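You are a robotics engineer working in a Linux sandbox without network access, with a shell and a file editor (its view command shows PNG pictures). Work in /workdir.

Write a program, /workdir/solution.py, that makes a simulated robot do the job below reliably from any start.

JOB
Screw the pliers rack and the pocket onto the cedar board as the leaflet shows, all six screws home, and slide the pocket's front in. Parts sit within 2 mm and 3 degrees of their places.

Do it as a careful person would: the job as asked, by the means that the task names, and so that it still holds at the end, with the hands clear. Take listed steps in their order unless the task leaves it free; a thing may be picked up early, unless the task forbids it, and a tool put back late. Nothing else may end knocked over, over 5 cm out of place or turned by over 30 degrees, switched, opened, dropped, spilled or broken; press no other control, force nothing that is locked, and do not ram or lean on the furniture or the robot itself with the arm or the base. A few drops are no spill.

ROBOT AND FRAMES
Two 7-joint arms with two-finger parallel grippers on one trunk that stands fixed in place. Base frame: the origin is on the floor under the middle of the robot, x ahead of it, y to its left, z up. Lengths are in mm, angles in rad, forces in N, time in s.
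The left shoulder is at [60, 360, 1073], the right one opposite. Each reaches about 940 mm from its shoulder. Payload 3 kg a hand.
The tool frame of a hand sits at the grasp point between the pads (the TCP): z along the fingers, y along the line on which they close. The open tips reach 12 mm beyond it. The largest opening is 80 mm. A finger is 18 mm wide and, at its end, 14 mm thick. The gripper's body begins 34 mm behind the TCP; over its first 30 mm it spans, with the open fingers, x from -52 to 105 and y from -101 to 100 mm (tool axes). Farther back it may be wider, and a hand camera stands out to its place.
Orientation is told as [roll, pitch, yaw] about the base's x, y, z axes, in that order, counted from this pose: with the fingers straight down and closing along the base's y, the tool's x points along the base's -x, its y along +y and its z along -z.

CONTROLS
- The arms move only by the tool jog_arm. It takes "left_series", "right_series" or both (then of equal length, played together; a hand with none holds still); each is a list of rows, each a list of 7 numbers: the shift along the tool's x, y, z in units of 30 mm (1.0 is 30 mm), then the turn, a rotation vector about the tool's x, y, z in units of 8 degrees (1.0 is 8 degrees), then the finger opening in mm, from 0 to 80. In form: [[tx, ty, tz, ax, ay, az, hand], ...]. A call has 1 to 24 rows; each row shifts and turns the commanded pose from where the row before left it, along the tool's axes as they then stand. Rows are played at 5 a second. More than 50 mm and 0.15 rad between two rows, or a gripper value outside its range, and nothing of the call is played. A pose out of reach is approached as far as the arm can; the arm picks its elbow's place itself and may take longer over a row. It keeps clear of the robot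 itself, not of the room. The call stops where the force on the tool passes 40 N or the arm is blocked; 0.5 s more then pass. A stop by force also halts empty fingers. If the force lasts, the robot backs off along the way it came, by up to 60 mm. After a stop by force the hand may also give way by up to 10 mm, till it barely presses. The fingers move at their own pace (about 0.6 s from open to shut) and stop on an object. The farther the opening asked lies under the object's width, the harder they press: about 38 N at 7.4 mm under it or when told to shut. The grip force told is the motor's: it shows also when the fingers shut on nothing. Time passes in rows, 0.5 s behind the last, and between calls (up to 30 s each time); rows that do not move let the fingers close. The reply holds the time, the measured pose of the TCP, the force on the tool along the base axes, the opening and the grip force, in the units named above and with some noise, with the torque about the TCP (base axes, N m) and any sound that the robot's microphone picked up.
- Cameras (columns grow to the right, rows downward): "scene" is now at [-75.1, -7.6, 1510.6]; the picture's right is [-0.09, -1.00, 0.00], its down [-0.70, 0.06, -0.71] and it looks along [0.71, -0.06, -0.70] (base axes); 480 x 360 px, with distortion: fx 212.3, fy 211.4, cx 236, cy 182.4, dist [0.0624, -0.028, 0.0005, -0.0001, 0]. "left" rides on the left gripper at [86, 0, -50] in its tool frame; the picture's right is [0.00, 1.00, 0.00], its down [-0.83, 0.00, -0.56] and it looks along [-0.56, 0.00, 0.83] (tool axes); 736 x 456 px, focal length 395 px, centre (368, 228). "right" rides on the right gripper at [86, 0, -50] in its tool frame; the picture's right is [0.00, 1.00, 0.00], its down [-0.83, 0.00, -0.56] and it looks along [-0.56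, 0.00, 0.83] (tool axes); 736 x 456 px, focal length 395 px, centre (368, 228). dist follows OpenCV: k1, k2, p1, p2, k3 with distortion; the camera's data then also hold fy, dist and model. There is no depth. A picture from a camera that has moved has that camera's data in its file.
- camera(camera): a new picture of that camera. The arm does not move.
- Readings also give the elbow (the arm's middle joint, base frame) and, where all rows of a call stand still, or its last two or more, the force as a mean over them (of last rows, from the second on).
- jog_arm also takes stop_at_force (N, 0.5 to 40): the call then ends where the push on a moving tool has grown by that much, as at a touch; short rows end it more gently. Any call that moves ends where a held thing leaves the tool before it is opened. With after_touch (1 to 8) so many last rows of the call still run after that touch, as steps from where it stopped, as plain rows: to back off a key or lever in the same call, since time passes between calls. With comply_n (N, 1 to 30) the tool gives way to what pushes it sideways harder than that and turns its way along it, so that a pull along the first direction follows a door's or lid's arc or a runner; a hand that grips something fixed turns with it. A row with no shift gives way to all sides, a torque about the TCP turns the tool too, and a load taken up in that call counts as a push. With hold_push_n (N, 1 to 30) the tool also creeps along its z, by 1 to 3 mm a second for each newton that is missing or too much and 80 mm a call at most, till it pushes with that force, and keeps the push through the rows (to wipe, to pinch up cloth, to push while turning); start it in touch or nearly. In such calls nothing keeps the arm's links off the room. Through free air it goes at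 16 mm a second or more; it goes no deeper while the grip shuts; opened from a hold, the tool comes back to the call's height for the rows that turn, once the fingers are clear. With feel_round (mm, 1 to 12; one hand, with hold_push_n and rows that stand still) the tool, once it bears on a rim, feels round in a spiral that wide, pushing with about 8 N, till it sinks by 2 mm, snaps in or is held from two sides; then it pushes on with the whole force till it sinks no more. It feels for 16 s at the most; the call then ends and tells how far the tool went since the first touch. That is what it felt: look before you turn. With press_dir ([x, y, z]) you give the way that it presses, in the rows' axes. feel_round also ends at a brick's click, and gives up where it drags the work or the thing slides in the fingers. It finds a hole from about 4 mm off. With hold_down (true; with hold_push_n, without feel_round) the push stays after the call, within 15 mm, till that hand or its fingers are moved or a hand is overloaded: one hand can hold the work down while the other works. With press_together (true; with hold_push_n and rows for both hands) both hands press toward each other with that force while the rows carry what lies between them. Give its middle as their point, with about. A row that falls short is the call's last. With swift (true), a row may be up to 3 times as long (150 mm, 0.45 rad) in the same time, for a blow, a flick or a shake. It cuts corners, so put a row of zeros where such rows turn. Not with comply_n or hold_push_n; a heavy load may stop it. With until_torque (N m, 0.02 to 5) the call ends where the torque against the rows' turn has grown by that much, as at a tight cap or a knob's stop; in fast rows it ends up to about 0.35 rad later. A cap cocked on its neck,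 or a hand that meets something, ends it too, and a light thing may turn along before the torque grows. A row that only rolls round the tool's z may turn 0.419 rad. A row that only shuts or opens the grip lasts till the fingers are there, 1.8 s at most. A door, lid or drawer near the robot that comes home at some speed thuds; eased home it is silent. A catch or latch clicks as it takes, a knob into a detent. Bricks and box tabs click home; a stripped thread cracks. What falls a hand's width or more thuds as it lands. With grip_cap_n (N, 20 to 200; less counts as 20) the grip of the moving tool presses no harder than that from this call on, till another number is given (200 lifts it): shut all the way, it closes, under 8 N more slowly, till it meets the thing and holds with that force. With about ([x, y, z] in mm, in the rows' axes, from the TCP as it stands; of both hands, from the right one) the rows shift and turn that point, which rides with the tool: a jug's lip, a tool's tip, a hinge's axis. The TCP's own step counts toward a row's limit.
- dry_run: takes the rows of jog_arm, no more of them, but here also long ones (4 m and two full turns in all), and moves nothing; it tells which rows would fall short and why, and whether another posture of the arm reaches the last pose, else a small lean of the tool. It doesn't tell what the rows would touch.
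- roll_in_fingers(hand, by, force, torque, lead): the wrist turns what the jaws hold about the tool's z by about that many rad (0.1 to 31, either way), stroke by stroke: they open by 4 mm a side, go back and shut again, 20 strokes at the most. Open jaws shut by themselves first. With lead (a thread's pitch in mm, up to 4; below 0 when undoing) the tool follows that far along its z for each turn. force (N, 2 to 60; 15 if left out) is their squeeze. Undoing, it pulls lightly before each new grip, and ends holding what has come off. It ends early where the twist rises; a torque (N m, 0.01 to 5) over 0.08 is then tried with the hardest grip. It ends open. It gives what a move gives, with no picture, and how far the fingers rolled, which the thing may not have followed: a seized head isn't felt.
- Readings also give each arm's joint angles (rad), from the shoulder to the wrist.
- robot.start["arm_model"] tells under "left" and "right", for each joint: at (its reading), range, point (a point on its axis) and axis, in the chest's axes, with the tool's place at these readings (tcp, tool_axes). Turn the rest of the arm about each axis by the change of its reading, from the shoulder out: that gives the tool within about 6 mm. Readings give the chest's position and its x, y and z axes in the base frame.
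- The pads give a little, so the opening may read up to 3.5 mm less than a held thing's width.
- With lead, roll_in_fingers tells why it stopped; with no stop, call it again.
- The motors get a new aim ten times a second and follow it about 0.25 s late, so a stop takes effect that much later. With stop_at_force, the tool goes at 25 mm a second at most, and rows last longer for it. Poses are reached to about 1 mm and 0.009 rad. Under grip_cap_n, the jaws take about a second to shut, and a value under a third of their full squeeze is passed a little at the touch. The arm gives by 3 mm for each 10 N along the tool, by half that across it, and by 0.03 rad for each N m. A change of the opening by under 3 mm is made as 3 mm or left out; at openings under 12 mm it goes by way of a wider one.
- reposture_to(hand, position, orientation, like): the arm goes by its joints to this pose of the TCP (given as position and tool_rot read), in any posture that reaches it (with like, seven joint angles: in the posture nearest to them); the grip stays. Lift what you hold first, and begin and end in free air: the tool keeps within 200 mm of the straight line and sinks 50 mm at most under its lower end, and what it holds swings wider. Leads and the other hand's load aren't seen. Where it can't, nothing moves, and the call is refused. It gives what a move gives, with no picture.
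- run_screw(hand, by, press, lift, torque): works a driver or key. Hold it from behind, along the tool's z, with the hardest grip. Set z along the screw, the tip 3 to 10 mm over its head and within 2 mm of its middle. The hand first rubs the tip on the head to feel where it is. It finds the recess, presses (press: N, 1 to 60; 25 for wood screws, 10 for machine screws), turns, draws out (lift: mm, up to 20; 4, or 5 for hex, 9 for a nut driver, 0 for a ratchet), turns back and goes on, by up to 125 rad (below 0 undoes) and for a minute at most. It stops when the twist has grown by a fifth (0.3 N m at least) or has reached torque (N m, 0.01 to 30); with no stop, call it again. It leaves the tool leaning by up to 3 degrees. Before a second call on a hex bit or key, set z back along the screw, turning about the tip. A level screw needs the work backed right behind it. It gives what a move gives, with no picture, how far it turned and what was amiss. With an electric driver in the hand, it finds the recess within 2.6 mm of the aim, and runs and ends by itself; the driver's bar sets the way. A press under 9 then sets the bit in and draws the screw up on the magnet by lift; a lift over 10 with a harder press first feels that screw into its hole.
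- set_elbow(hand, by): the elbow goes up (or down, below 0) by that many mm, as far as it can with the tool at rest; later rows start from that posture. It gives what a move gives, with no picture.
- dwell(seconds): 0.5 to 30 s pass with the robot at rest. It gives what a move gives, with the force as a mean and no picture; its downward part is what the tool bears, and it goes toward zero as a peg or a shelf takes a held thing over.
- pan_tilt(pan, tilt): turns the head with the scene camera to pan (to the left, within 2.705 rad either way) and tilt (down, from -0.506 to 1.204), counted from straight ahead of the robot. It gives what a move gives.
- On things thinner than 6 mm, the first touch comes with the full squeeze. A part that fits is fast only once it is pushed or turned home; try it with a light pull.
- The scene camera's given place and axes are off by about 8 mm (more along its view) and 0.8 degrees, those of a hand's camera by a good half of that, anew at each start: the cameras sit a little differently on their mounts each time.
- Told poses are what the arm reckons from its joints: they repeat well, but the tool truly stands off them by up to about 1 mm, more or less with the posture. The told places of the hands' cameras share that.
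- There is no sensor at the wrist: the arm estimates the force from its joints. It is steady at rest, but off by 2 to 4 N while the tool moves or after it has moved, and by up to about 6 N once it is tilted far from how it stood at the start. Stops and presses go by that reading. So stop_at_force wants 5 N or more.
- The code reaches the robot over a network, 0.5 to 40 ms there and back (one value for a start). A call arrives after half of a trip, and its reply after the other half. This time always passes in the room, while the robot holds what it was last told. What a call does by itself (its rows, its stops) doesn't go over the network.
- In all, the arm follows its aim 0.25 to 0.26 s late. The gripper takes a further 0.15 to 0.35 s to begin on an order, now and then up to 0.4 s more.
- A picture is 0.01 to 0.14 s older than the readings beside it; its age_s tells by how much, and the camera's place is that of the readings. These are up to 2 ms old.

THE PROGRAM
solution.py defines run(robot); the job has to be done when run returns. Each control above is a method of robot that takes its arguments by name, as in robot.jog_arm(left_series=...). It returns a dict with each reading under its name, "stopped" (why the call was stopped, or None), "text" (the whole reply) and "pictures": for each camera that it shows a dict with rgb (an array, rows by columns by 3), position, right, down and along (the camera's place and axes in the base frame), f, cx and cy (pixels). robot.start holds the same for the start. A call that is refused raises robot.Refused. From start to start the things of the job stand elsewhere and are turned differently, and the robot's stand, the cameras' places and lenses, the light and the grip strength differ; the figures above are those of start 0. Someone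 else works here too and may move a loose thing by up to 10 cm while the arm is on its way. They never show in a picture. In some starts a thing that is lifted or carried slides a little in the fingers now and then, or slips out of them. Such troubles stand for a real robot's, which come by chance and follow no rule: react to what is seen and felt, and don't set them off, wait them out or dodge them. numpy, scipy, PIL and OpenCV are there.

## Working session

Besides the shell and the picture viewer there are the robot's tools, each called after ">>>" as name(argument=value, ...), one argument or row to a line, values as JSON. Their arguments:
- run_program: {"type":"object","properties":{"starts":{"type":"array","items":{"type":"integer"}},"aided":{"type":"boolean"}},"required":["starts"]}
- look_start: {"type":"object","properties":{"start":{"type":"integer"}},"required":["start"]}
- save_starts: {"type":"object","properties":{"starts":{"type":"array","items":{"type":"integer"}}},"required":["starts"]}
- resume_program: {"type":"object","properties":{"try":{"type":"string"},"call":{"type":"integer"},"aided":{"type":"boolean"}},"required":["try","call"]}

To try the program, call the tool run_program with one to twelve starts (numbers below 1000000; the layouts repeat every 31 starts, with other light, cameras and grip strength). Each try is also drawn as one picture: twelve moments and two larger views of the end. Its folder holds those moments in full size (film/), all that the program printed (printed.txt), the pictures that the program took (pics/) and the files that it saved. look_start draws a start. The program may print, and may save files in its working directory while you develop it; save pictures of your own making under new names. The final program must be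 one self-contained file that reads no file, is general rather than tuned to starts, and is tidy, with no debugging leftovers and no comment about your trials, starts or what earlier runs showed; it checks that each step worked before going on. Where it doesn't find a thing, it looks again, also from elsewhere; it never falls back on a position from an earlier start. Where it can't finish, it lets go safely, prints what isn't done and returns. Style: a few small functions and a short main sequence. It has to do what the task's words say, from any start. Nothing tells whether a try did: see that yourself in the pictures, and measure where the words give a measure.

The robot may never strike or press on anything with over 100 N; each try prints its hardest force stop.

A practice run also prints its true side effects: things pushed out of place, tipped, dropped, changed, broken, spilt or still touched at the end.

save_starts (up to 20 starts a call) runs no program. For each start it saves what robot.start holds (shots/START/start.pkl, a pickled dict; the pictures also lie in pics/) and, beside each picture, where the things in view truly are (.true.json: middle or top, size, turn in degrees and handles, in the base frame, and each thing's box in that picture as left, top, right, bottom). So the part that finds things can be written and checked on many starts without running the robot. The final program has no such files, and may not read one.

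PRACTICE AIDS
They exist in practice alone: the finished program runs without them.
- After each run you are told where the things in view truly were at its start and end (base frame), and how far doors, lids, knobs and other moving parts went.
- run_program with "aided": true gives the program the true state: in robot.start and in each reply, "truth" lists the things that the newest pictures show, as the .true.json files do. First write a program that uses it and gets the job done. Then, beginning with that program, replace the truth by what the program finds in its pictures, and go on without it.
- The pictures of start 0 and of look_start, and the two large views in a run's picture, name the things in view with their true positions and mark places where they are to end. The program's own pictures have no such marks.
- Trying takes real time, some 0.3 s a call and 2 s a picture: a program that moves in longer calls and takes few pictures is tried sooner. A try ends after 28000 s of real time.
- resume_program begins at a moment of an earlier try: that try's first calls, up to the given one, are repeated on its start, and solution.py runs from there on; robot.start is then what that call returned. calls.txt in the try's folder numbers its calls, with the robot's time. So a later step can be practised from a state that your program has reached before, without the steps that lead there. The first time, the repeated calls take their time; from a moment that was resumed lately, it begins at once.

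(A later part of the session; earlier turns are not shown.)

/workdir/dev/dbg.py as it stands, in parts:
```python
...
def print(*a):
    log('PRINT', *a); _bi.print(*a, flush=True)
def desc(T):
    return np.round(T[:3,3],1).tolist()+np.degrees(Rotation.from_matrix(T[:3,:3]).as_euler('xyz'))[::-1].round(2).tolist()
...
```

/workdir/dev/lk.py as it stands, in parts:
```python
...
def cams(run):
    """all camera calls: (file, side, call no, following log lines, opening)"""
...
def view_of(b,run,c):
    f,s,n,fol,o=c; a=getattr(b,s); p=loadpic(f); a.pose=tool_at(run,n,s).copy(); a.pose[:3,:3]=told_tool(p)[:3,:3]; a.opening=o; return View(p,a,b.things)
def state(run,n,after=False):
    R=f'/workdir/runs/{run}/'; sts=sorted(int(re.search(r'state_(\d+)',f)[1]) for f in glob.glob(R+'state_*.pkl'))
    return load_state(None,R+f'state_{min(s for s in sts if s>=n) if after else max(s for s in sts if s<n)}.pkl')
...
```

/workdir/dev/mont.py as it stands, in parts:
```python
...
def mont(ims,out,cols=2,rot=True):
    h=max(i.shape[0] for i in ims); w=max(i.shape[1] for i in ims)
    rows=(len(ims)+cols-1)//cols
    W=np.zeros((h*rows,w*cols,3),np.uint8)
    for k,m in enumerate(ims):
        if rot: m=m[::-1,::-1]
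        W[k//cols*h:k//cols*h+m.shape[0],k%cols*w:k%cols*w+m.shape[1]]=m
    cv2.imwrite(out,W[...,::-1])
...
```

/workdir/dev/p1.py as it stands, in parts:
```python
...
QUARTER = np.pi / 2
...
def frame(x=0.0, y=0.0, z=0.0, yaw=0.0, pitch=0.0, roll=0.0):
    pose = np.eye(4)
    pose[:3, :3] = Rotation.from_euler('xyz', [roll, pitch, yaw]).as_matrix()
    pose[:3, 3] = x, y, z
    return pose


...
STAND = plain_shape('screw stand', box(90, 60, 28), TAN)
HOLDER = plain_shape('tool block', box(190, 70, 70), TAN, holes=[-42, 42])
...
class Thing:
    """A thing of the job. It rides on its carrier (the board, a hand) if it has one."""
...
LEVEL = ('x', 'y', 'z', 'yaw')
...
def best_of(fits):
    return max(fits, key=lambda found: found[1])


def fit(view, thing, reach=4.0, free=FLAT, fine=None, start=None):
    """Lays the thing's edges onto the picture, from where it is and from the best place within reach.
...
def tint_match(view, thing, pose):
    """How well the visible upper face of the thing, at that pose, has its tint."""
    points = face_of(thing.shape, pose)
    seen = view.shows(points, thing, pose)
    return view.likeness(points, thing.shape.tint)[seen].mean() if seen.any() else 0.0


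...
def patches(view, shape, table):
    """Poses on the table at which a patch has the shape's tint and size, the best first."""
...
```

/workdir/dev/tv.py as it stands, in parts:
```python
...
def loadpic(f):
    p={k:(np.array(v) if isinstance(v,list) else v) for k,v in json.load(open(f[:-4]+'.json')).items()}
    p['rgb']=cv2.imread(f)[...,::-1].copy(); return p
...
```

>>> run_program(
  starts=[203,204,205,206,207,208,209,210,211,212],
)

```text
start 203: the program ran to its end; ended at 787 s after 487 calls; force stops 0; side effects: none; picture: runs/054_start203/film.png
truly, at the start (base frame, mm): cedar board middle [811.0, -48.0, 749.0], turned -113.0 degrees; walnut spacer middle [716.0, 191.0, 750.0], turned 178.0 degrees; walnut spacer middle [678.0, 257.0, 750.0], turned -152.0 degrees; pliers bar middle [626.0, -18.0, 747.0], turned -86.0 degrees; grooved cherry block middle [833.0, 214.0, 750.0], turned 176.0 degrees; grooved cherry block middle [814.0, 272.0, 750.0], turned 25.0 degrees; pocket front middle [766.0, 372.0, 750.0], turned -32.0 degrees; wood screw middle [718.0, -297.0, 761.0], turned -107.0 degrees; wood screw middle [709.0, -326.0, 761.0], turned -107.0 degrees; wood screw middle [701.0, -355.0, 761.0], turned -107.0 degrees; wood screw middle [747.0, -306.0, 761.0], turned -107.0 degrees; wood screw middle [738.0, -335.0, 761.0], turned -107.0 degrees; wood screw middle [729.0, -363.0, 761.0], turned -107.0 degrees; screw stand middle [723.0, -330.0, 754.0], turned -107.0 degrees; electric cross screwdriver middle [886.0, -325.0, 899.0], turned -72.0 degrees; way bar (green end pushed in: it drives in; red: o middle [882.0, -327.0, 848.0], slid to 5.0 (shut -5.0, open 5.0)
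truly, at the end (base frame, mm): 
truly, parts that move: way bar (green end pushed in: it drives in; red: o slides from -5 (shut) to 5 (open) mm: 5 at the start, 5 to 5 on the way, 5 at the end; electric cross screwdriver shaft turns from 0 (shut) to 360 (open) degrees: 0 at the start, -18572.7 to 0 on the way, -18572.7 at the end
Trying to place the bar: the pliers bar is not where it should be.

start 204: the program ran to its end; ended at 849 s after 547 calls; force stops 0; side effects: none; picture: runs/054_start204/film.png
truly, at the start (base frame, mm): cedar board middle [796.0, 39.0, 749.0], turned -95.0 degrees; walnut spacer middle [612.0, 199.0, 750.0], turned -173.0 degrees; walnut spacer middle [647.0, 290.0, 750.0], turned 171.0 degrees; pliers bar middle [652.0, -32.0, 747.0], turned -95.0 degrees; grooved cherry block middle [872.0, 300.0, 750.0], turned 169.0 degrees; grooved cherry block middle [847.0, 363.0, 750.0], turned -2.0 degrees; pocket front middle [597.0, 403.0, 750.0], turned -112.0 degrees; wood screw middle [587.0, -173.0, 761.0], turned -86.0 degrees; wood screw middle [589.0, -203.0, 761.0], turned -86.0 degrees; wood screw middle [591.0, -233.0, 761.0], turned -86.0 degrees; wood screw middle [617.0, -171.0, 761.0], turned -86.0 degrees; wood screw middle [618.0, -201.0, 761.0], turned -86.0 degrees; wood screw middle [620.0, -231.0, 761.0], turned -86.0 degrees; screw stand middle [603.0, -202.0, 754.0], turned -86.0 degrees; electric cross screwdriver middle [861.0, -277.0, 899.0], turned -100.0 degrees; way bar (green end pushed in: it drives in; red: o middle [856.0, -276.0, 848.0], slid to 5.0 (shut -5.0, open 5.0)
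truly, at the end (base frame, mm): 
truly, parts that move: way bar (green end pushed in: it drives in; red: o slides from -5 (shut) to 5 (open) mm: 5 at the start, 5 to 5 on the way, 5 at the end; electric cross screwdriver shaft turns from 0 (shut) to 360 (open) degrees: 0 at the start, -15544 to 0 on the way, -15544 at the end

start 205: the program ran to its end; ended at 812 s after 510 calls; force stops 0; side effects: none; picture: runs/054_start205/film.png
truly, at the start (base frame, mm): cedar board middle [764.0, -30.0, 749.0], turned -99.0 degrees; walnut spacer middle [576.0, 169.0, 750.0], turned 158.0 degrees; walnut spacer middle [624.0, 286.0, 750.0], turned -144.0 degrees; pliers bar middle [597.0, -120.0, 747.0], turned -85.0 degrees; grooved cherry block middle [819.0, 218.0, 750.0], turned 175.0 degrees; grooved cherry block middle [894.0, 206.0, 750.0], turned -14.0 degrees; pocket front middle [853.0, 365.0, 750.0], turned -133.0 degrees; wood screw middle [646.0, -315.0, 761.0], turned -109.0 degrees; wood screw middle [636.0, -343.0, 761.0], turned -109.0 degrees; wood screw middle [626.0, -371.0, 761.0], turned -109.0 degrees; wood screw middle [675.0, -325.0, 761.0], turned -109.0 degrees; wood screw middle [665.0, -353.0, 761.0], turned -109.0 degrees; wood screw middle [655.0, -381.0, 761.0], turned -109.0 degrees; screw stand middle [650.0, -348.0, 754.0], turned -109.0 degrees; electric cross screwdriver middle [879.0, -363.0, 899.0], turned -71.0 degrees; way bar (green end pushed in: it drives in; red: o middle [874.0, -364.0, 848.0], slid to 5.0 (shut -5.0, open 5.0)
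truly, at the end (base frame, mm): cedar board middle [669.0, -3.0, 749.0], turned -98.0 degrees; walnut spacer middle [669.0, 3.0, 766.0], turned 172.0 degrees; walnut spacer middle [688.0, 141.0, 766.0], turned 172.0 degrees; pliers bar middle [659.0, 74.0, 783.0], turned -98.0 degrees; grooved cherry block middle [660.0, -68.0, 766.0], turned 172.0 degrees; grooved cherry block middle [650.0, -147.0, 766.0], turned -9.0 degrees; pocket front middle [660.0, -108.0, 775.0], turned -97.0 degrees; wood screw middle [689.0, 0.0, 760.0], turned 130.0 degrees; wood screw middle [660.0, -68.0, 760.0], turned 160.0 degrees; wood screw middle [649.0, -147.0, 760.0], turned -83.0 degrees; screw stand middle [646.0, -347.0, 754.0], turned -110.0 degrees; electric cross screwdriver middle [878.0, -363.0, 899.0], turned -71.0 degrees; way bar (green end pushed in: it drives in; red: o middle [874.0, -365.0, 848.0], slid to 5.0 (shut -5.0, open 5.0); cross screwdriver middle [907.0, -442.0, 841.0], turned -71.0 degrees; electric cross screwdriver shaft middle [880.0, -363.0, 795.0], turned to -14542.3 degrees (shut 0.0, open 360.0)
truly, parts that move: way bar (green end pushed in: it drives in; red: o slides from -5 (shut) to 5 (open) mm: 5 at the start, 5 to 5 on the way, 5 at the end; electric cross screwdriver shaft turns from 0 (shut) to 360 (open) degrees: 0 at the start, -14542.3 to 0 on the way, -14542.3 at the end

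start 206: the program ran to its end; ended at 215 s after 208 calls; force stops 0; side effects: none; picture: runs/054_start206/film.png
truly, at the start (base frame, mm): cedar board middle [771.0, 58.0, 749.0], turned -100.0 degrees; walnut spacer middle [600.0, 218.0, 750.0], turned -145.0 degrees; walnut spacer middle [684.0, 341.0, 750.0], turned -146.0 degrees; pliers bar middle [611.0, 60.0, 747.0], turned -78.0 degrees; grooved cherry block middle [792.0, 321.0, 750.0], turned 168.0 degrees; grooved cherry block middle [892.0, 289.0, 750.0], turned -8.0 degrees; pocket front middle [894.0, 448.0, 750.0], turned -163.0 degrees; wood screw middle [698.0, -204.0, 761.0], turned -70.0 degrees; wood screw middle [708.0, -232.0, 761.0], turned -70.0 degrees; wood screw middle [719.0, -260.0, 761.0], turned -70.0 degrees; wood screw middle [726.0, -193.0, 761.0], turned -70.0 degrees; wood screw middle [737.0, -221.0, 761.0], turned -70.0 degrees; wood screw middle [747.0, -249.0, 761.0], turned -70.0 degrees; electric cross screwdriver middle [875.0, -281.0, 899.0], turned -59.0 degrees; screw stand middle [722.0, -227.0, 754.0], turned -70.0 degrees; way bar (green end pushed in: it drives in; red: o middle [871.0, -284.0, 848.0], slid to 5.0 (shut -5.0, open 5.0)
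truly, at the end (base frame, mm): cedar board middle [771.0, 58.0, 749.0], turned -100.0 degrees; walnut spacer middle [600.0, 218.0, 750.0], turned -145.0 degrees; walnut spacer middle [684.0, 341.0, 750.0], turned -146.0 degrees; pliers bar middle [611.0, 60.0, 747.0], turned -78.0 degrees; grooved cherry block middle [792.0, 321.0, 750.0], turned 168.0 degrees; grooved cherry block middle [892.0, 289.0, 750.0], turned -8.0 degrees; pocket front middle [894.0, 448.0, 750.0], turned -163.0 degrees; wood screw middle [698.0, -204.0, 761.0], turned -70.0 degrees; wood screw middle [708.0, -232.0, 761.0], turned -70.0 degrees; wood screw middle [719.0, -260.0, 761.0], turned -70.0 degrees; wood screw middle [726.0, -193.0, 761.0], turned -70.0 degrees; wood screw middle [737.0, -221.0, 761.0], turned -70.0 degrees; wood screw middle [747.0, -249.0, 761.0], turned -70.0 degrees; electric cross screwdriver middle [875.0, -281.0, 899.0], turned -59.0 degrees; way bar (green end pushed in: it drives in; red: o middle [871.0, -284.0, 848.0], slid to 5.0 (shut -5.0, open 5.0); screw stand middle [722.0, -227.0, 754.0], turned -70.0 degrees
truly, parts that move: way bar (green end pushed in: it drives in; red: o slides from -5 (shut) to 5 (open) mm: 5 at the start, 5 to 5 on the way, 5 at the end
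Trying to get ready: not found: tool block, screw stand.
Trying to get ready: not found: tool block, screw stand.
Trying to get ready: not found: tool block, screw stand.
Trying to get ready: not found: tool block, screw stand.
Trying to get ready: not found: tool block.
Trying to get ready: not found: tool block.
Trying to get ready: not found: tool block.
Trying to get ready: not found: tool block.
Trying to get ready: not found: tool block, screw stand.
Trying to get ready: not found: tool block.
Trying to get ready: not found: tool block, screw stand.
Trying to get ready: not found: tool block.
Not done: place the left spacer

start 207: the program ran to its end; ended at 793 s after 494 calls; force stops 0; side effects: none; picture: runs/054_start207/film.png
truly, at the start (base frame, mm): cedar board middle [753.0, -1.0, 749.0], turned -96.0 degrees; walnut spacer middle [668.0, 253.0, 750.0], turned -160.0 degrees; walnut spacer middle [676.0, 326.0, 750.0], turned -153.0 degrees; pliers bar middle [603.0, 72.0, 747.0], turned -92.0 degrees; grooved cherry block middle [758.0, 256.0, 750.0], turned 168.0 degrees; grooved cherry block middle [882.0, 304.0, 750.0], turned 10.0 degrees; pocket front middle [907.0, 388.0, 750.0], turned -67.0 degrees; wood screw middle [568.0, -206.0, 761.0], turned -56.0 degrees; wood screw middle [585.0, -230.0, 761.0], turned -56.0 degrees; wood screw middle [602.0, -255.0, 761.0], turned -56.0 degrees; wood screw middle [593.0, -189.0, 761.0], turned -56.0 degrees; wood screw middle [610.0, -214.0, 761.0], turned -56.0 degrees; wood screw middle [627.0, -238.0, 761.0], turned -56.0 degrees; screw stand middle [597.0, -222.0, 754.0], turned -56.0 degrees; electric cross screwdriver middle [741.0, -307.0, 899.0], turned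 -83.0 degrees; way bar (green end pushed in: it drives in; red: o middle [737.0, -308.0, 848.0], slid to 5.0 (shut -5.0, open 5.0)
truly, at the end (base frame, mm): 
truly, parts that move: way bar (green end pushed in: it drives in; red: o slides from -5 (shut) to 5 (open) mm: 5 at the start, 5 to 5 on the way, 5 at the end; electric cross screwdriver shaft turns from 0 (shut) to 360 (open) degrees: 0 at the start, -14106.3 to 0 on the way, -14106.3 at the end
Trying to place the left spacer: the spacer is not where it should be.
Trying to fetch the front: the left hand does not settle at its place.

start 208: the program ran to its end; ended at 924 s after 579 calls; force stops 0; side effects: none; picture: runs/054_start208/film.png
truly, at the start (base frame, mm): cedar board middle [785.0, -61.0, 749.0], turned -89.0 degrees; walnut spacer middle [707.0, 200.0, 750.0], turned -170.0 degrees; walnut spacer middle [596.0, 257.0, 750.0], turned -154.0 degrees; pliers bar middle [626.0, 57.0, 747.0], turned -56.0 degrees; grooved cherry block middle [871.0, 212.0, 750.0], turned 174.0 degrees; grooved cherry block middle [729.0, 265.0, 750.0], turned -22.0 degrees; pocket front middle [854.0, 396.0, 750.0], turned 114.0 degrees; wood screw middle [681.0, -366.0, 761.0], turned -55.0 degrees; wood screw middle [698.0, -391.0, 761.0], turned -55.0 degrees; wood screw middle [715.0, -415.0, 761.0], turned -55.0 degrees; wood screw middle [705.0, -349.0, 761.0], turned -55.0 degrees; wood screw middle [722.0, -374.0, 761.0], turned -55.0 degrees; wood screw middle [739.0, -398.0, 761.0], turned -55.0 degrees; screw stand middle [710.0, -382.0, 754.0], turned -55.0 degrees
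truly, at the end (base frame, mm): cedar board middle [657.0, 9.0, 749.0], turned -91.0 degrees; walnut spacer middle [657.0, 14.0, 766.0], turned 178.0 degrees; walnut spacer middle [660.0, 154.0, 766.0], turned 178.0 degrees; pliers bar middle [639.0, 84.0, 783.0], turned -91.0 degrees; grooved cherry block middle [656.0, -58.0, 766.0], turned 178.0 degrees; grooved cherry block middle [654.0, -138.0, 766.0], turned -2.0 degrees; pocket front middle [659.0, -98.0, 775.0], turned -91.0 degrees; wood screw middle [655.0, -57.0, 760.0], turned -146.0 degrees; wood screw middle [677.0, 13.0, 760.0], turned -171.0 degrees; wood screw middle [637.0, 14.0, 774.0], turned 129.0 degrees; wood screw middle [654.0, -137.0, 760.0], turned 121.0 degrees; screw stand middle [695.0, -380.0, 754.0], turned -56.0 degrees
truly, parts that move: way bar (green end pushed in: it drives in; red: o slides from -5 (shut) to 5 (open) mm: 5 at the start, 5 to 5 on the way, 5 at the end; electric cross screwdriver shaft turns from 0 (shut) to 360 (open) degrees: 0 at the start, 0 to 0 on the way, 0 at the end
Trying to place the left spacer: the spacer is not where it should be.

start 209: the program ran to its end; ended at 746 s after 465 calls; force stops 0; side effects: none; picture: runs/054_start209/film.png
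truly, at the start (base frame, mm): cedar board middle [759.0, -51.0, 749.0], turned -90.0 degrees; walnut spacer middle [611.0, 107.0, 750.0], turned -173.0 degrees; walnut spacer middle [712.0, 255.0, 750.0], turned -156.0 degrees; pliers bar middle [621.0, -38.0, 747.0], turned -84.0 degrees; grooved cherry block middle [814.0, 196.0, 750.0], turned -163.0 degrees; grooved cherry block middle [809.0, 265.0, 750.0], turned -21.0 degrees; pocket front middle [788.0, 365.0, 750.0], turned -82.0 degrees; wood screw middle [623.0, -230.0, 761.0], turned -105.0 degrees; wood screw middle [615.0, -259.0, 761.0], turned -105.0 degrees; wood screw middle [607.0, -288.0, 761.0], turned -105.0 degrees; wood screw middle [652.0, -237.0, 761.0], turned -105.0 degrees; wood screw middle [644.0, -266.0, 761.0], turned -105.0 degrees; wood screw middle [636.0, -295.0, 761.0], turned -105.0 degrees; electric cross screwdriver middle [770.0, -317.0, 899.0], turned -85.0 degrees; way bar (green end pushed in: it drives in; red: o middle [766.0, -317.0, 848.0], slid to 5.0 (shut -5.0, open 5.0); cross screwdriver middle [779.0, -400.0, 841.0], turned -85.0 degrees
truly, at the end (base frame, mm): 
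truly, parts that move: way bar (green end pushed in: it drives in; red: o slides from -5 (shut) to 5 (open) mm: 5 at the start, 5 to 5 on the way, 5 at the end; electric cross screwdriver shaft turns from 0 (shut) to 360 (open) degrees: 0 at the start, -14467.6 to 0 on the way, -14467.6 at the end

start 210: the program ran to its end; ended at 776 s after 486 calls; force stops 0; side effects: none; picture: runs/054_start210/film.png
truly, at the start (base frame, mm): cedar board middle [820.0, -38.0, 749.0], turned -84.0 degrees; walnut spacer middle [599.0, 159.0, 750.0], turned -156.0 degrees; walnut spacer middle [631.0, 289.0, 750.0], turned -164.0 degrees; pliers bar middle [592.0, 5.0, 747.0], turned -69.0 degrees; grooved cherry block middle [846.0, 190.0, 750.0], turned -161.0 degrees; grooved cherry block middle [748.0, 286.0, 750.0], turned -29.0 degrees; pocket front middle [804.0, 396.0, 750.0], turned 68.0 degrees; wood screw middle [615.0, -239.0, 761.0], turned -92.0 degrees; wood screw middle [614.0, -269.0, 761.0], turned -92.0 degrees; wood screw middle [613.0, -299.0, 761.0], turned -92.0 degrees; wood screw middle [645.0, -240.0, 761.0], turned -92.0 degrees; wood screw middle [644.0, -270.0, 761.0], turned -92.0 degrees; wood screw middle [643.0, -300.0, 761.0], turned -92.0 degrees; electric cross screwdriver middle [789.0, -315.0, 899.0], turned -84.0 degrees; screw stand middle [628.0, -269.0, 754.0], turned -92.0 degrees; way bar (green end pushed in: it drives in; red: o middle [784.0, -316.0, 848.0], slid to 5.0 (shut -5.0, open 5.0)
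truly, at the end (base frame, mm): cedar board middle [675.0, 36.0, 749.0], turned -87.0 degrees; walnut spacer middle [674.0, 41.0, 766.0], turned -177.0 degrees; walnut spacer middle [668.0, 181.0, 766.0], turned -178.0 degrees; pliers bar middle [651.0, 110.0, 783.0], turned -87.0 degrees; grooved cherry block middle [678.0, -30.0, 766.0], turned -178.0 degrees; grooved cherry block middle [682.0, -110.0, 766.0], turned 2.0 degrees; pocket front middle [685.0, -70.0, 775.0], turned -87.0 degrees; wood screw middle [678.0, -30.0, 760.0], turned 73.0 degrees; wood screw middle [681.0, -110.0, 760.0], turned 127.0 degrees; electric cross screwdriver middle [787.0, -315.0, 899.0], turned -84.0 degrees; cross screwdriver middle [799.0, -398.0, 841.0], turned -83.0 degrees; way bar (green end pushed in: it drives in; red: o middle [783.0, -316.0, 848.0], slid to 5.0 (shut -5.0, open 5.0); screw stand middle [622.0, -269.0, 754.0], turned -92.0 degrees; electric cross screwdriver shaft middle [789.0, -315.0, 795.0], turned to -14210.2 degrees (shut 0.0, open 360.0); tool block middle [794.0, -357.0, 775.0], turned -83.0 degrees
truly, parts that move: way bar (green end pushed in: it drives in; red: o slides from -5 (shut) to 5 (open) mm: 5 at the start, 5 to 5 on the way, 5 at the end; electric cross screwdriver shaft turns from 0 (shut) to 360 (open) degrees: 0 at the start, -14210.2 to 0 on the way, -14210.2 at the end

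start 211: the program ran to its end; ended at 863 s after 541 calls; force stops 0; side effects: none; picture: runs/054_start211/film.png
truly, at the start (base frame, mm): cedar board middle [777.0, -156.0, 749.0], turned -84.0 degrees; walnut spacer middle [697.0, 90.0, 750.0], turned -147.0 degrees; walnut spacer middle [594.0, 155.0, 750.0], turned 162.0 degrees; pliers bar middle [620.0, -72.0, 747.0], turned -90.0 degrees; grooved cherry block middle [838.0, 111.0, 750.0], turned 168.0 degrees; grooved cherry block middle [694.0, 163.0, 750.0], turned 18.0 degrees; pocket front middle [670.0, 251.0, 750.0], turned -51.0 degrees; wood screw middle [610.0, -385.0, 761.0], turned -120.0 degrees; wood screw middle [596.0, -412.0, 761.0], turned -120.0 degrees; wood screw middle [581.0, -438.0, 761.0], turned -120.0 degrees; wood screw middle [637.0, -400.0, 761.0], turned -120.0 degrees
truly, at the end (base frame, mm): cedar board middle [631.0, -11.0, 749.0], turned -87.0 degrees; walnut spacer middle [631.0, -5.0, 766.0], turned -177.0 degrees; walnut spacer middle [622.0, 134.0, 766.0], turned -177.0 degrees; pliers bar middle [607.0, 63.0, 783.0], turned -87.0 degrees; grooved cherry block middle [635.0, -77.0, 766.0], turned -178.0 degrees; grooved cherry block middle [640.0, -156.0, 766.0], turned 3.0 degrees; pocket front middle [643.0, -116.0, 775.0], turned -86.0 degrees; wood screw middle [635.0, -77.0, 760.0], turned 50.0 degrees; wood screw middle [640.0, -157.0, 760.0], turned 16.0 degrees; electric cross screwdriver middle [766.0, -464.0, 899.0], turned -68.0 degrees; way bar (green end pushed in: it drives in; red: o middle [763.0, -465.0, 848.0], slid to 5.0 (shut -5.0, open 5.0); screw stand middle [617.0, -404.0, 754.0], turned -114.0 degrees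; cross screwdriver middle [800.0, -541.0, 841.0], turned -68.0 degrees; electric cross screwdriver shaft middle [768.0, -463.0, 795.0], turned to -17020.2 degrees (shut 0.0, open 360.0); tool block middle [785.0, -503.0, 775.0], turned -68.0 degrees
truly, parts that move: way bar (green end pushed in: it drives in; red: o slides from -5 (shut) to 5 (open) mm: 5 at the start, 5 to 5 on the way, 5 at the end; electric cross screwdriver shaft turns from 0 (shut) to 360 (open) degrees: 0 at the start, -17020.2 to 0 on the way, -17020.2 at the end

start 212: the program ran to its end; ended at 784 s after 491 calls; force stops 0; side effects: none; picture: runs/054_start212/film.png
truly, at the start (base frame, mm): cedar board middle [785.0, 77.0, 749.0], turned -102.0 degrees; walnut spacer middle [588.0, 258.0, 750.0], turned -148.0 degrees; walnut spacer middle [630.0, 381.0, 750.0], turned -155.0 degrees; pliers bar middle [590.0, 88.0, 747.0], turned -95.0 degrees; grooved cherry block middle [731.0, 343.0, 750.0], turned 163.0 degrees; grooved cherry block middle [828.0, 340.0, 750.0], turned -25.0 degrees; pocket front middle [915.0, 355.0, 750.0], turned 7.0 degrees; wood screw middle [673.0, -222.0, 761.0], turned -129.0 degrees; wood screw middle [654.0, -245.0, 761.0], turned -129.0 degrees; wood screw middle [636.0, -269.0, 761.0], turned -129.0 degrees; wood screw middle [697.0, -241.0, 761.0], turned -129.0 degrees; wood screw middle [678.0, -264.0, 761.0], turned -129.0 degrees; wood screw middle [659.0, -287.0, 761.0], turned -129.0 degrees; electric cross screwdriver middle [846.0, -279.0, 899.0], turned -123.0 degrees; cross screwdriver middle [801.0, -349.0, 841.0], turned -123.0 degrees; way bar (green end pushed in: it drives in; red: o middle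 [843.0, -276.0, 848.0], slid to 5.0 (shut -5.0, open 5.0)
truly, at the end (base frame, mm): cedar board middle [657.0, 12.0, 749.0], turned -103.0 degrees; walnut spacer middle [691.0, 153.0, 766.0], turned 166.0 degrees; walnut spacer middle [658.0, 17.0, 766.0], turned 166.0 degrees; pliers bar middle [655.0, 90.0, 783.0], turned -104.0 degrees; grooved cherry block middle [641.0, -52.0, 766.0], turned 166.0 degrees; grooved cherry block middle [623.0, -130.0, 766.0], turned -14.0 degrees; pocket front middle [637.0, -92.0, 775.0], turned -103.0 degrees; wood screw middle [641.0, -52.0, 760.0], turned 12.0 degrees; wood screw middle [623.0, -130.0, 760.0], turned 137.0 degrees; cross screwdriver middle [801.0, -349.0, 841.0], turned -123.0 degrees; electric cross screwdriver middle [850.0, -279.0, 899.0], turned -123.0 degrees; screw stand middle [653.0, -255.0, 754.0], turned -129.0 degrees; way bar (green end pushed in: it drives in; red: o middle [844.0, -277.0, 849.0], slid to 5.0 (shut -5.0, open 5.0); tool block middle [824.0, -315.0, 775.0], turned -123.0 degrees; electric cross screwdriver shaft middle [848.0, -279.0, 795.0], turned to -14525.1 degrees (shut 0.0, open 360.0)
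truly, parts that move: way bar (green end pushed in: it drives in; red: o slides from -5 (shut) to 5 (open) mm: 5 at the start, 5 to 5 on the way, 5 at the end; electric cross screwdriver shaft turns from 0 (shut) to 360 (open) degrees: 0 at the start, -14525.1 to 0 on the way, -14525.1 at the end
```

```bash
cd /workdir; grep -v "^  #" runs/054_start206/trace.txt | head -24 | cut -c1-120; cd dev; python3 lk.py 054_206 3 6 9 12 | cut -c1-60
```

```text
STATE 0
=== STEP get ready
found board [779.9, 57.0, 740.0, -99.41] 1.39 
found pliers bar [616.3, 56.2, 740.0, -77.37] 1.58 
found pocket front [897.9, 450.3, 740.0, -72.38] 1.44 
found spacer [602.8, 215.0, 740.0, 35.38] 1.83 
found spacer [687.5, 340.4, 740.0, 34.32] 1.82 
found grooved block [899.8, 290.5, 740.0, 173.41] 1.78 
found grooved block [796.9, 321.4, 740.0, 168.97] 1.75 
PRINT Trying to get ready: not found: tool block, screw stand.
STATE 17
=== STEP get ready
confirm board [772.2, 56.9, 749.6, -99.29] [12.34  0.    0.97  0.83] 
confirm pliers bar [616.6, 56.4, 740.0, -77.39] [0.39 0.   0.87 0.78] 
confirm pocket front [898.5, 450.2, 740.0, -72.39] [0.58 0.   0.89 0.8 ] 
confirm spacer [687.9, 340.4, 740.0, 34.24] [0.4  0.   0.93 0.93] 
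confirm spacer [603.3, 215.1, 740.0, 35.28] [0.47 0.   0.94 0.92] 
confirm grooved block [797.4, 321.3, 740.0, 168.77] [0.45 0.   0.9  0.94] 
confirm grooved block [900.3, 290.5, 740.0, 173.56] [0.46 0.   0.92 0.94] 
PRINT Trying to get ready: not found: tool block, screw stand.
STATE 34
=== STEP get ready
confirm board [771.8, 56.9, 749.7, -99.25] [0.36 0.   0.96 0.81] 
confirm pliers bar [616.2, 56.3, 740.0, -77.41] [0.4  0.   0.89 0.74] Traceback (most recent call last):
  File "/workdir/dev/lk.py", line 38, in <module>
    mont(ims,'/workdir/pics/m.png',cols=2)
    ~~~~^^^^^^^^^^^^^^^^^^^^^^^^^^^^^^^^^^
  File "/workdir/dev/mont.py", line 3, in mont
    h=max(i.shape[0] for i in ims); w=max(i.shape[1] for i in ims)
ValueError: max() iterable argument is empty
```

View /workdir/pics/m.png

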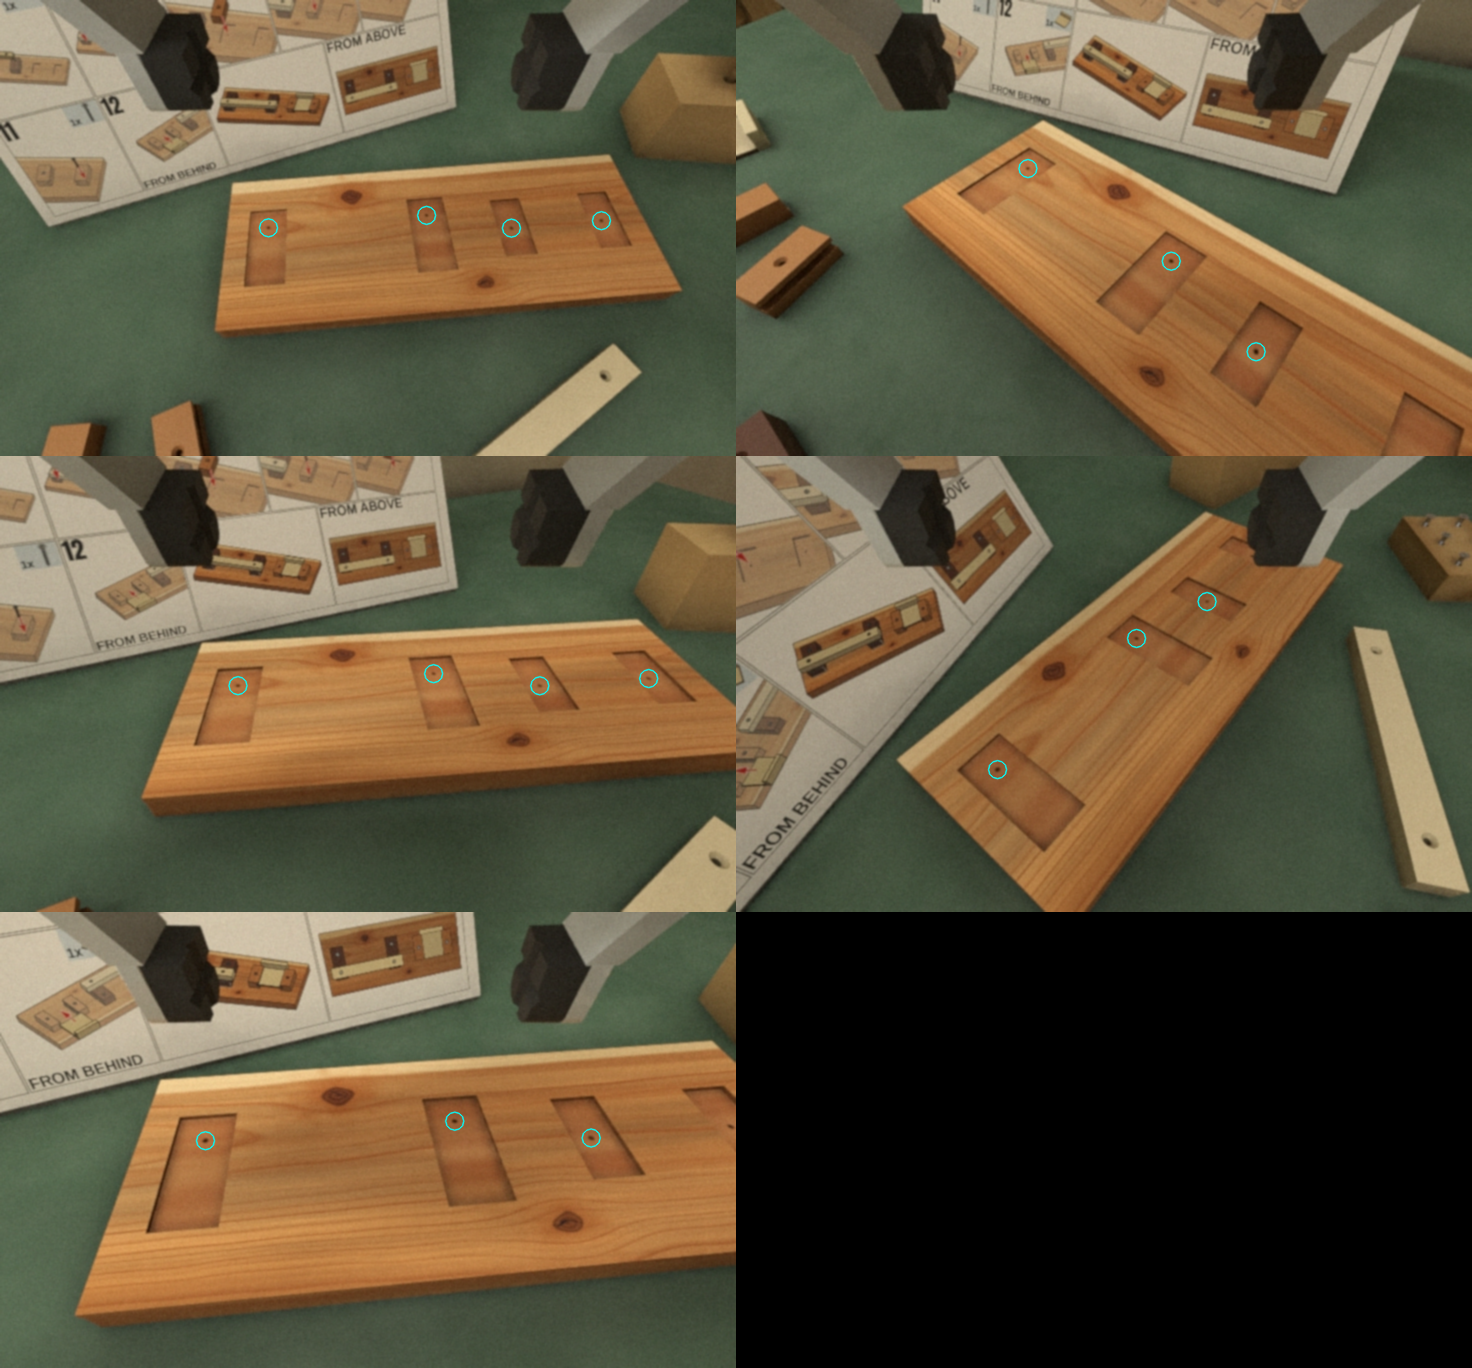

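```bash
cd /workdir/dev; cat > t_206.py <<'E'
from lk import *
run='054_start206'; b=state(run,18); ims=[]
for c in cams(run)[:10]:
    if c[1]!='right': continue
    v=view_of(b,run,c); ims.append(cv2.resize(loadpic(c[0])['rgb'],None,fx=.75,fy=.75))
    for shape in (HOLDER,STAND):
        t=Thing(shape)
        for score,pose in patches(v,shape,b.table)[:2]:
            p,m=best_of(fit(v,t,10,start=pose@frame(yaw=QUARTER*k)) for k in (0,2)); p2,m2=fit(v,t,0,LEVEL,start=p)
            print(c[2],shape.name,round(float(score),2),desc(p)[:4],round(m,2),round(m2,2),round(float(tint_match(v,t,p)),2))
print(b.right.table_colour,b.left.table_colour)
mont(ims[:4],'/workdir/pics/m.png',cols=2)
E
python3 t_206.py
```

```text
[260.28 260.28 260.24] [84.92 99.72 78.8 ]
```

View /workdir/pics/m.png

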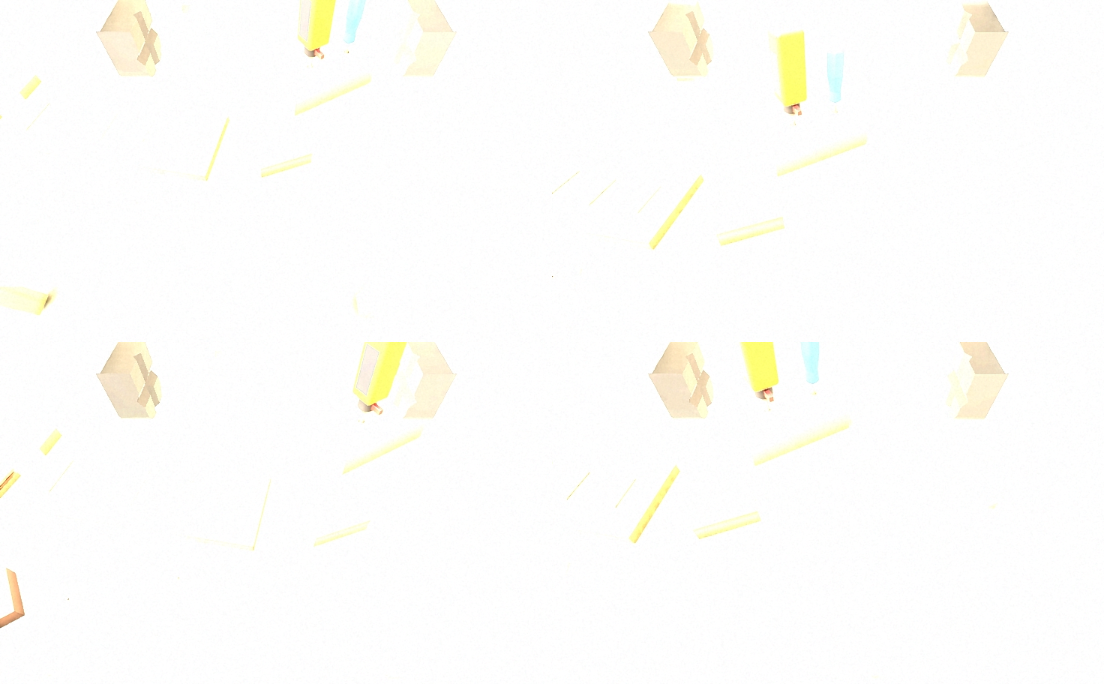

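```bash
cd /workdir; python3 - <<'E'
import glob,cv2,numpy as np,sys
sys.path.insert(0,'dev')
R='runs/054_start206/pics/'
fs=sorted(glob.glob(R+'*right.png'),key=lambda f:int(f.split('/')[-1].split('_')[0]))
print([int(cv2.imread(f).mean()) for f in fs][::4])
ims=[cv2.resize(cv2.imread(R+f'000_{c}.png'),(490,304)) for c in ('scene','left','right')]
cv2.imwrite('pics/m.png',np.hstack(ims))
rows=[]
for f in glob.glob('shots/*/pics/*.png')+glob.glob('runs/*/pics/000_*.png'):
    im=cv2.imread(f)
    if im is None: continue
    import re
    rows.append((re.search(r'(?:shots/|start)(\d+)',f)[1],f.split('_')[-1][:-4],int(np.median(im)),round(float((im.min(2)>245).mean()),2)))
rows={(r[0],r[1]):r for r in rows}.values()
print(len({r[0] for r in rows}))
for cam in ('scene','left','right'):
    a=sorted((r for r in rows if r[1]==cam),key=lambda r:r[2]); print(cam,a[:3],a[-4:])
E
```

```text
[251, 252, 252, 252, 253, 252, 252, 252, 252, 252, 253, 252, 252, 251, 253, 252]
103
scene [('215', 'scene', 88, 0.0), ('194', 'scene', 89, 0.0), ('157', 'scene', 90, 0.0)] [('7', 'scene', 134, 0.02), ('177', 'scene', 135, 0.04), ('3', 'scene', 137, 0.06), ('161', 'scene', 143, 0.0)]
left [('146', 'left', 77, 0.0), ('158', 'left', 78, 0.0), ('173', 'left', 79, 0.0)] [('179', 'left', 126, 0.0), ('4', 'left', 133, 0.02), ('133', 'left', 134, 0.01), ('205', 'left', 135, 0.06)]
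right [('191', 'right', 74, 0.0), ('173', 'right', 76, 0.0), ('188', 'right', 76, 0.0)] [('29', 'right', 123, 0.0), ('131', 'right', 124, 0.01), ('17', 'right', 125, 0.01), ('206', 'right', 255, 0.92)]
```

View /workdir/pics/m.png

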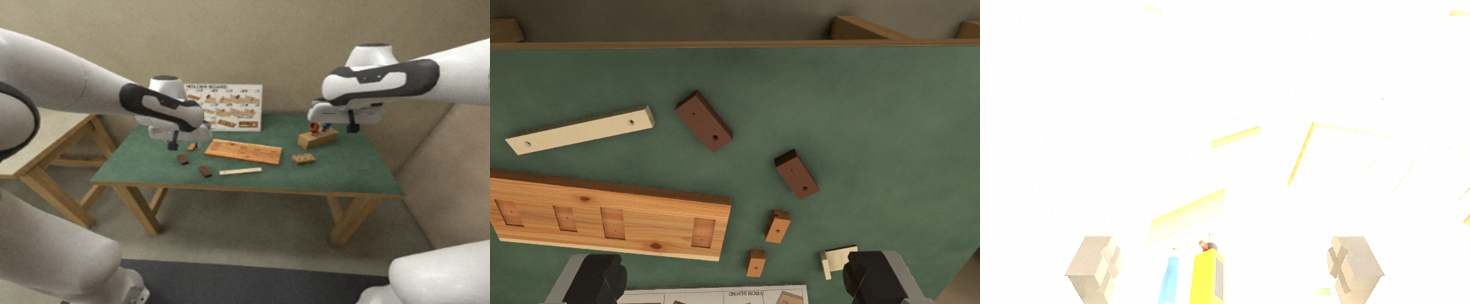

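>>> save_starts(
  starts=[206,1000,1001,1002,1003,1004,1005,1006,1007,1008,1009,1010,1011,1012,1013,1014,1015,1016,1017,1018],
)

```text
shots/206: start.pkl, pics/000_scene.true.json, pics/000_right.true.json, pics/000_left.true.json
shots/1000: start.pkl, pics/000_scene.true.json, pics/000_right.true.json, pics/000_left.true.json
shots/1001: start.pkl, pics/000_scene.true.json, pics/000_right.true.json, pics/000_left.true.json
shots/1002: start.pkl, pics/000_scene.true.json, pics/000_right.true.json, pics/000_left.true.json
shots/1003: start.pkl, pics/000_scene.true.json, pics/000_right.true.json, pics/000_left.true.json
shots/1004: start.pkl, pics/000_scene.true.json, pics/000_right.true.json, pics/000_left.true.json
shots/1005: start.pkl, pics/000_scene.true.json, pics/000_right.true.json, pics/000_left.true.json
shots/1006: start.pkl, pics/000_scene.true.json, pics/000_right.true.json, pics/000_left.true.json
shots/1007: start.pkl, pics/000_scene.true.json, pics/000_right.true.json, pics/000_left.true.json
shots/1008: start.pkl, pics/000_scene.true.json, pics/000_right.true.json, pics/000_left.true.json
shots/1009: start.pkl, pics/000_scene.true.json, pics/000_right.true.json, pics/000_left.true.json
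shots/1010: start.pkl, pics/000_scene.true.json, pics/000_right.true.json, pics/000_left.true.json
shots/1011: start.pkl, pics/000_scene.true.json, pics/000_right.true.json, pics/000_left.true.json
shots/1012: start.pkl, pics/000_scene.true.json, pics/000_right.true.json, pics/000_left.true.json
shots/1013: start.pkl, pics/000_scene.true.json, pics/000_right.true.json, pics/000_left.true.json
shots/1014: start.pkl, pics/000_scene.true.json, pics/000_right.true.json, pics/000_left.true.json
shots/1015: start.pkl, pics/000_scene.true.json, pics/000_right.true.json, pics/000_left.true.json
shots/1016: start.pkl, pics/000_scene.true.json, pics/000_right.true.json, pics/000_left.true.json
shots/1017: start.pkl, pics/000_scene.true.json, pics/000_right.true.json, pics/000_left.true.json
shots/1018: start.pkl, pics/000_scene.true.json, pics/000_right.true.json, pics/000_left.true.json
```

```bash
cd /workdir; cat > dev/expo.py <<'E'
import glob,cv2,numpy as np,re,sys
rows=[]
for f in glob.glob('/workdir/shots/*/pics/*.png'):
    n=int(re.search(r'shots/(\d+)',f)[1])
    if n<200: continue
    im=cv2.imread(f); rows.append((int(np.median(im)),n,f.split('_')[-1][:-4]))
rows.sort(); print(len(rows)//3,rows[:4],rows[-4:],[r for r in rows if r[1]==206])
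E
python3 dev/expo.py; for s in 203 204 205 207 208 209 210 211 212; do python3 dev/sum.py 054_$s | tail -n 12 | cut -c1-150 | head -0; done; grep -n "PRINT" runs/054_start20[3478]/trace.txt | cut -c1-150; grep "^screwed" runs/054_start208/trace.txt
```

```text
20 [(77, 1012, 'right'), (79, 206, 'left'), (82, 1013, 'right'), (85, 1015, 'left')] [(135, 1007, 'right'), (151, 1000, 'left'), (204, 1009, 'scene'), (255, 206, 'right')] [(79, 206, 'left'), (100, 206, 'scene'), (255, 206, 'right')]
runs/054_start203/trace.txt:337:PRINT Trying to place the bar: the pliers bar is not where it should be.
runs/054_start207/trace.txt:119:PRINT Trying to place the left spacer: the spacer is not where it should be.
runs/054_start207/trace.txt:805:PRINT Trying to fetch the front: the left hand does not settle at its place.
runs/054_start208/trace.txt:151:PRINT Trying to place the left spacer: the spacer is not where it should be.
screwed [0.37]
screwed [0.31]
screwed [0.09]
screwed [-0.28]
screwed [0.04]
screwed [-0.24]
```

>>> save_starts(
  starts=[1019,1020,1021,1022,1023,1024,1025,1026,1027,1028,1029,1030,1031,1032,1033,1034,1035,1036,1037,1038],
)

```text
shots/1019: start.pkl, pics/000_scene.true.json, pics/000_right.true.json, pics/000_left.true.json
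shots/1020: start.pkl, pics/000_scene.true.json, pics/000_right.true.json, pics/000_left.true.json
shots/1021: start.pkl, pics/000_scene.true.json, pics/000_right.true.json, pics/000_left.true.json
shots/1022: start.pkl, pics/000_scene.true.json, pics/000_right.true.json, pics/000_left.true.json
shots/1023: start.pkl, pics/000_scene.true.json, pics/000_right.true.json, pics/000_left.true.json
shots/1024: start.pkl, pics/000_scene.true.json, pics/000_right.true.json, pics/000_left.true.json
shots/1025: start.pkl, pics/000_scene.true.json, pics/000_right.true.json, pics/000_left.true.json
shots/1026: start.pkl, pics/000_scene.true.json, pics/000_right.true.json, pics/000_left.true.json
shots/1027: start.pkl, pics/000_scene.true.json, pics/000_right.true.json, pics/000_left.true.json
shots/1028: start.pkl, pics/000_scene.true.json, pics/000_right.true.json, pics/000_left.true.json
shots/1029: start.pkl, pics/000_scene.true.json, pics/000_right.true.json, pics/000_left.true.json
shots/1030: start.pkl, pics/000_scene.true.json, pics/000_right.true.json, pics/000_left.true.json
shots/1031: start.pkl, pics/000_scene.true.json, pics/000_right.true.json, pics/000_left.true.json
shots/1032: start.pkl, pics/000_scene.true.json, pics/000_right.true.json, pics/000_left.true.json
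shots/1033: start.pkl, pics/000_scene.true.json, pics/000_right.true.json, pics/000_left.true.json
shots/1034: start.pkl, pics/000_scene.true.json, pics/000_right.true.json, pics/000_left.true.json
shots/1035: start.pkl, pics/000_scene.true.json, pics/000_right.true.json, pics/000_left.true.json
shots/1036: start.pkl, pics/000_scene.true.json, pics/000_right.true.json, pics/000_left.true.json
shots/1037: start.pkl, pics/000_scene.true.json, pics/000_right.true.json, pics/000_left.true.json
shots/1038: start.pkl, pics/000_scene.true.json, pics/000_right.true.json, pics/000_left.true.json
```

>>> save_starts(
  starts=[1039,1040,1041,1042,1043,1044,1045,1046,1047,1048,1049,1050,1051,1052,1053,1054,1055,1056,1057,1058],
)

```text
shots/1039: start.pkl, pics/000_scene.true.json, pics/000_right.true.json, pics/000_left.true.json
shots/1040: start.pkl, pics/000_scene.true.json, pics/000_right.true.json, pics/000_left.true.json
shots/1041: start.pkl, pics/000_scene.true.json, pics/000_right.true.json, pics/000_left.true.json
shots/1042: start.pkl, pics/000_scene.true.json, pics/000_right.true.json, pics/000_left.true.json
shots/1043: start.pkl, pics/000_scene.true.json, pics/000_right.true.json, pics/000_left.true.json
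shots/1044: start.pkl, pics/000_scene.true.json, pics/000_right.true.json, pics/000_left.true.json
shots/1045: start.pkl, pics/000_scene.true.json, pics/000_right.true.json, pics/000_left.true.json
shots/1046: start.pkl, pics/000_scene.true.json, pics/000_right.true.json, pics/000_left.true.json
shots/1047: start.pkl, pics/000_scene.true.json, pics/000_right.true.json, pics/000_left.true.json
shots/1048: start.pkl, pics/000_scene.true.json, pics/000_right.true.json, pics/000_left.true.json
shots/1049: start.pkl, pics/000_scene.true.json, pics/000_right.true.json, pics/000_left.true.json
shots/1050: start.pkl, pics/000_scene.true.json, pics/000_right.true.json, pics/000_left.true.json
shots/1051: start.pkl, pics/000_scene.true.json, pics/000_right.true.json, pics/000_left.true.json
shots/1052: start.pkl, pics/000_scene.true.json, pics/000_right.true.json, pics/000_left.true.json
shots/1053: start.pkl, pics/000_scene.true.json, pics/000_right.true.json, pics/000_left.true.json
shots/1054: start.pkl, pics/000_scene.true.json, pics/000_right.true.json, pics/000_left.true.json
shots/1055: start.pkl, pics/000_scene.true.json, pics/000_right.true.json, pics/000_left.true.json
shots/1056: start.pkl, pics/000_scene.true.json, pics/000_right.true.json, pics/000_left.true.json
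shots/1057: start.pkl, pics/000_scene.true.json, pics/000_right.true.json, pics/000_left.true.json
shots/1058: start.pkl, pics/000_scene.true.json, pics/000_right.true.json, pics/000_left.true.json
```

>>> save_starts(
  starts=[1059,1060,1061,1062,1063,1064,1065,1066,1067,1068,1069,1070,1071,1072,1073,1074,1075,1076,1077,1078],
)

```text
shots/1059: start.pkl, pics/000_scene.true.json, pics/000_right.true.json, pics/000_left.true.json
shots/1060: start.pkl, pics/000_scene.true.json, pics/000_right.true.json, pics/000_left.true.json
shots/1061: start.pkl, pics/000_scene.true.json, pics/000_right.true.json, pics/000_left.true.json
shots/1062: start.pkl, pics/000_scene.true.json, pics/000_right.true.json, pics/000_left.true.json
shots/1063: start.pkl, pics/000_scene.true.json, pics/000_right.true.json, pics/000_left.true.json
shots/1064: start.pkl, pics/000_scene.true.json, pics/000_right.true.json, pics/000_left.true.json
shots/1065: start.pkl, pics/000_scene.true.json, pics/000_right.true.json, pics/000_left.true.json
shots/1066: start.pkl, pics/000_scene.true.json, pics/000_right.true.json, pics/000_left.true.json
shots/1067: start.pkl, pics/000_scene.true.json, pics/000_right.true.json, pics/000_left.true.json
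shots/1068: start.pkl, pics/000_scene.true.json, pics/000_right.true.json, pics/000_left.true.json
shots/1069: start.pkl, pics/000_scene.true.json, pics/000_right.true.json, pics/000_left.true.json
shots/1070: start.pkl, pics/000_scene.true.json, pics/000_right.true.json, pics/000_left.true.json
shots/1071: start.pkl, pics/000_scene.true.json, pics/000_right.true.json, pics/000_left.true.json
shots/1072: start.pkl, pics/000_scene.true.json, pics/000_right.true.json, pics/000_left.true.json
shots/1073: start.pkl, pics/000_scene.true.json, pics/000_right.true.json, pics/000_left.true.json
shots/1074: start.pkl, pics/000_scene.true.json, pics/000_right.true.json, pics/000_left.true.json
shots/1075: start.pkl, pics/000_scene.true.json, pics/000_right.true.json, pics/000_left.true.json
shots/1076: start.pkl, pics/000_scene.true.json, pics/000_right.true.json, pics/000_left.true.json
shots/1077: start.pkl, pics/000_scene.true.json, pics/000_right.true.json, pics/000_left.true.json
shots/1078: start.pkl, pics/000_scene.true.json, pics/000_right.true.json, pics/000_left.true.json
```

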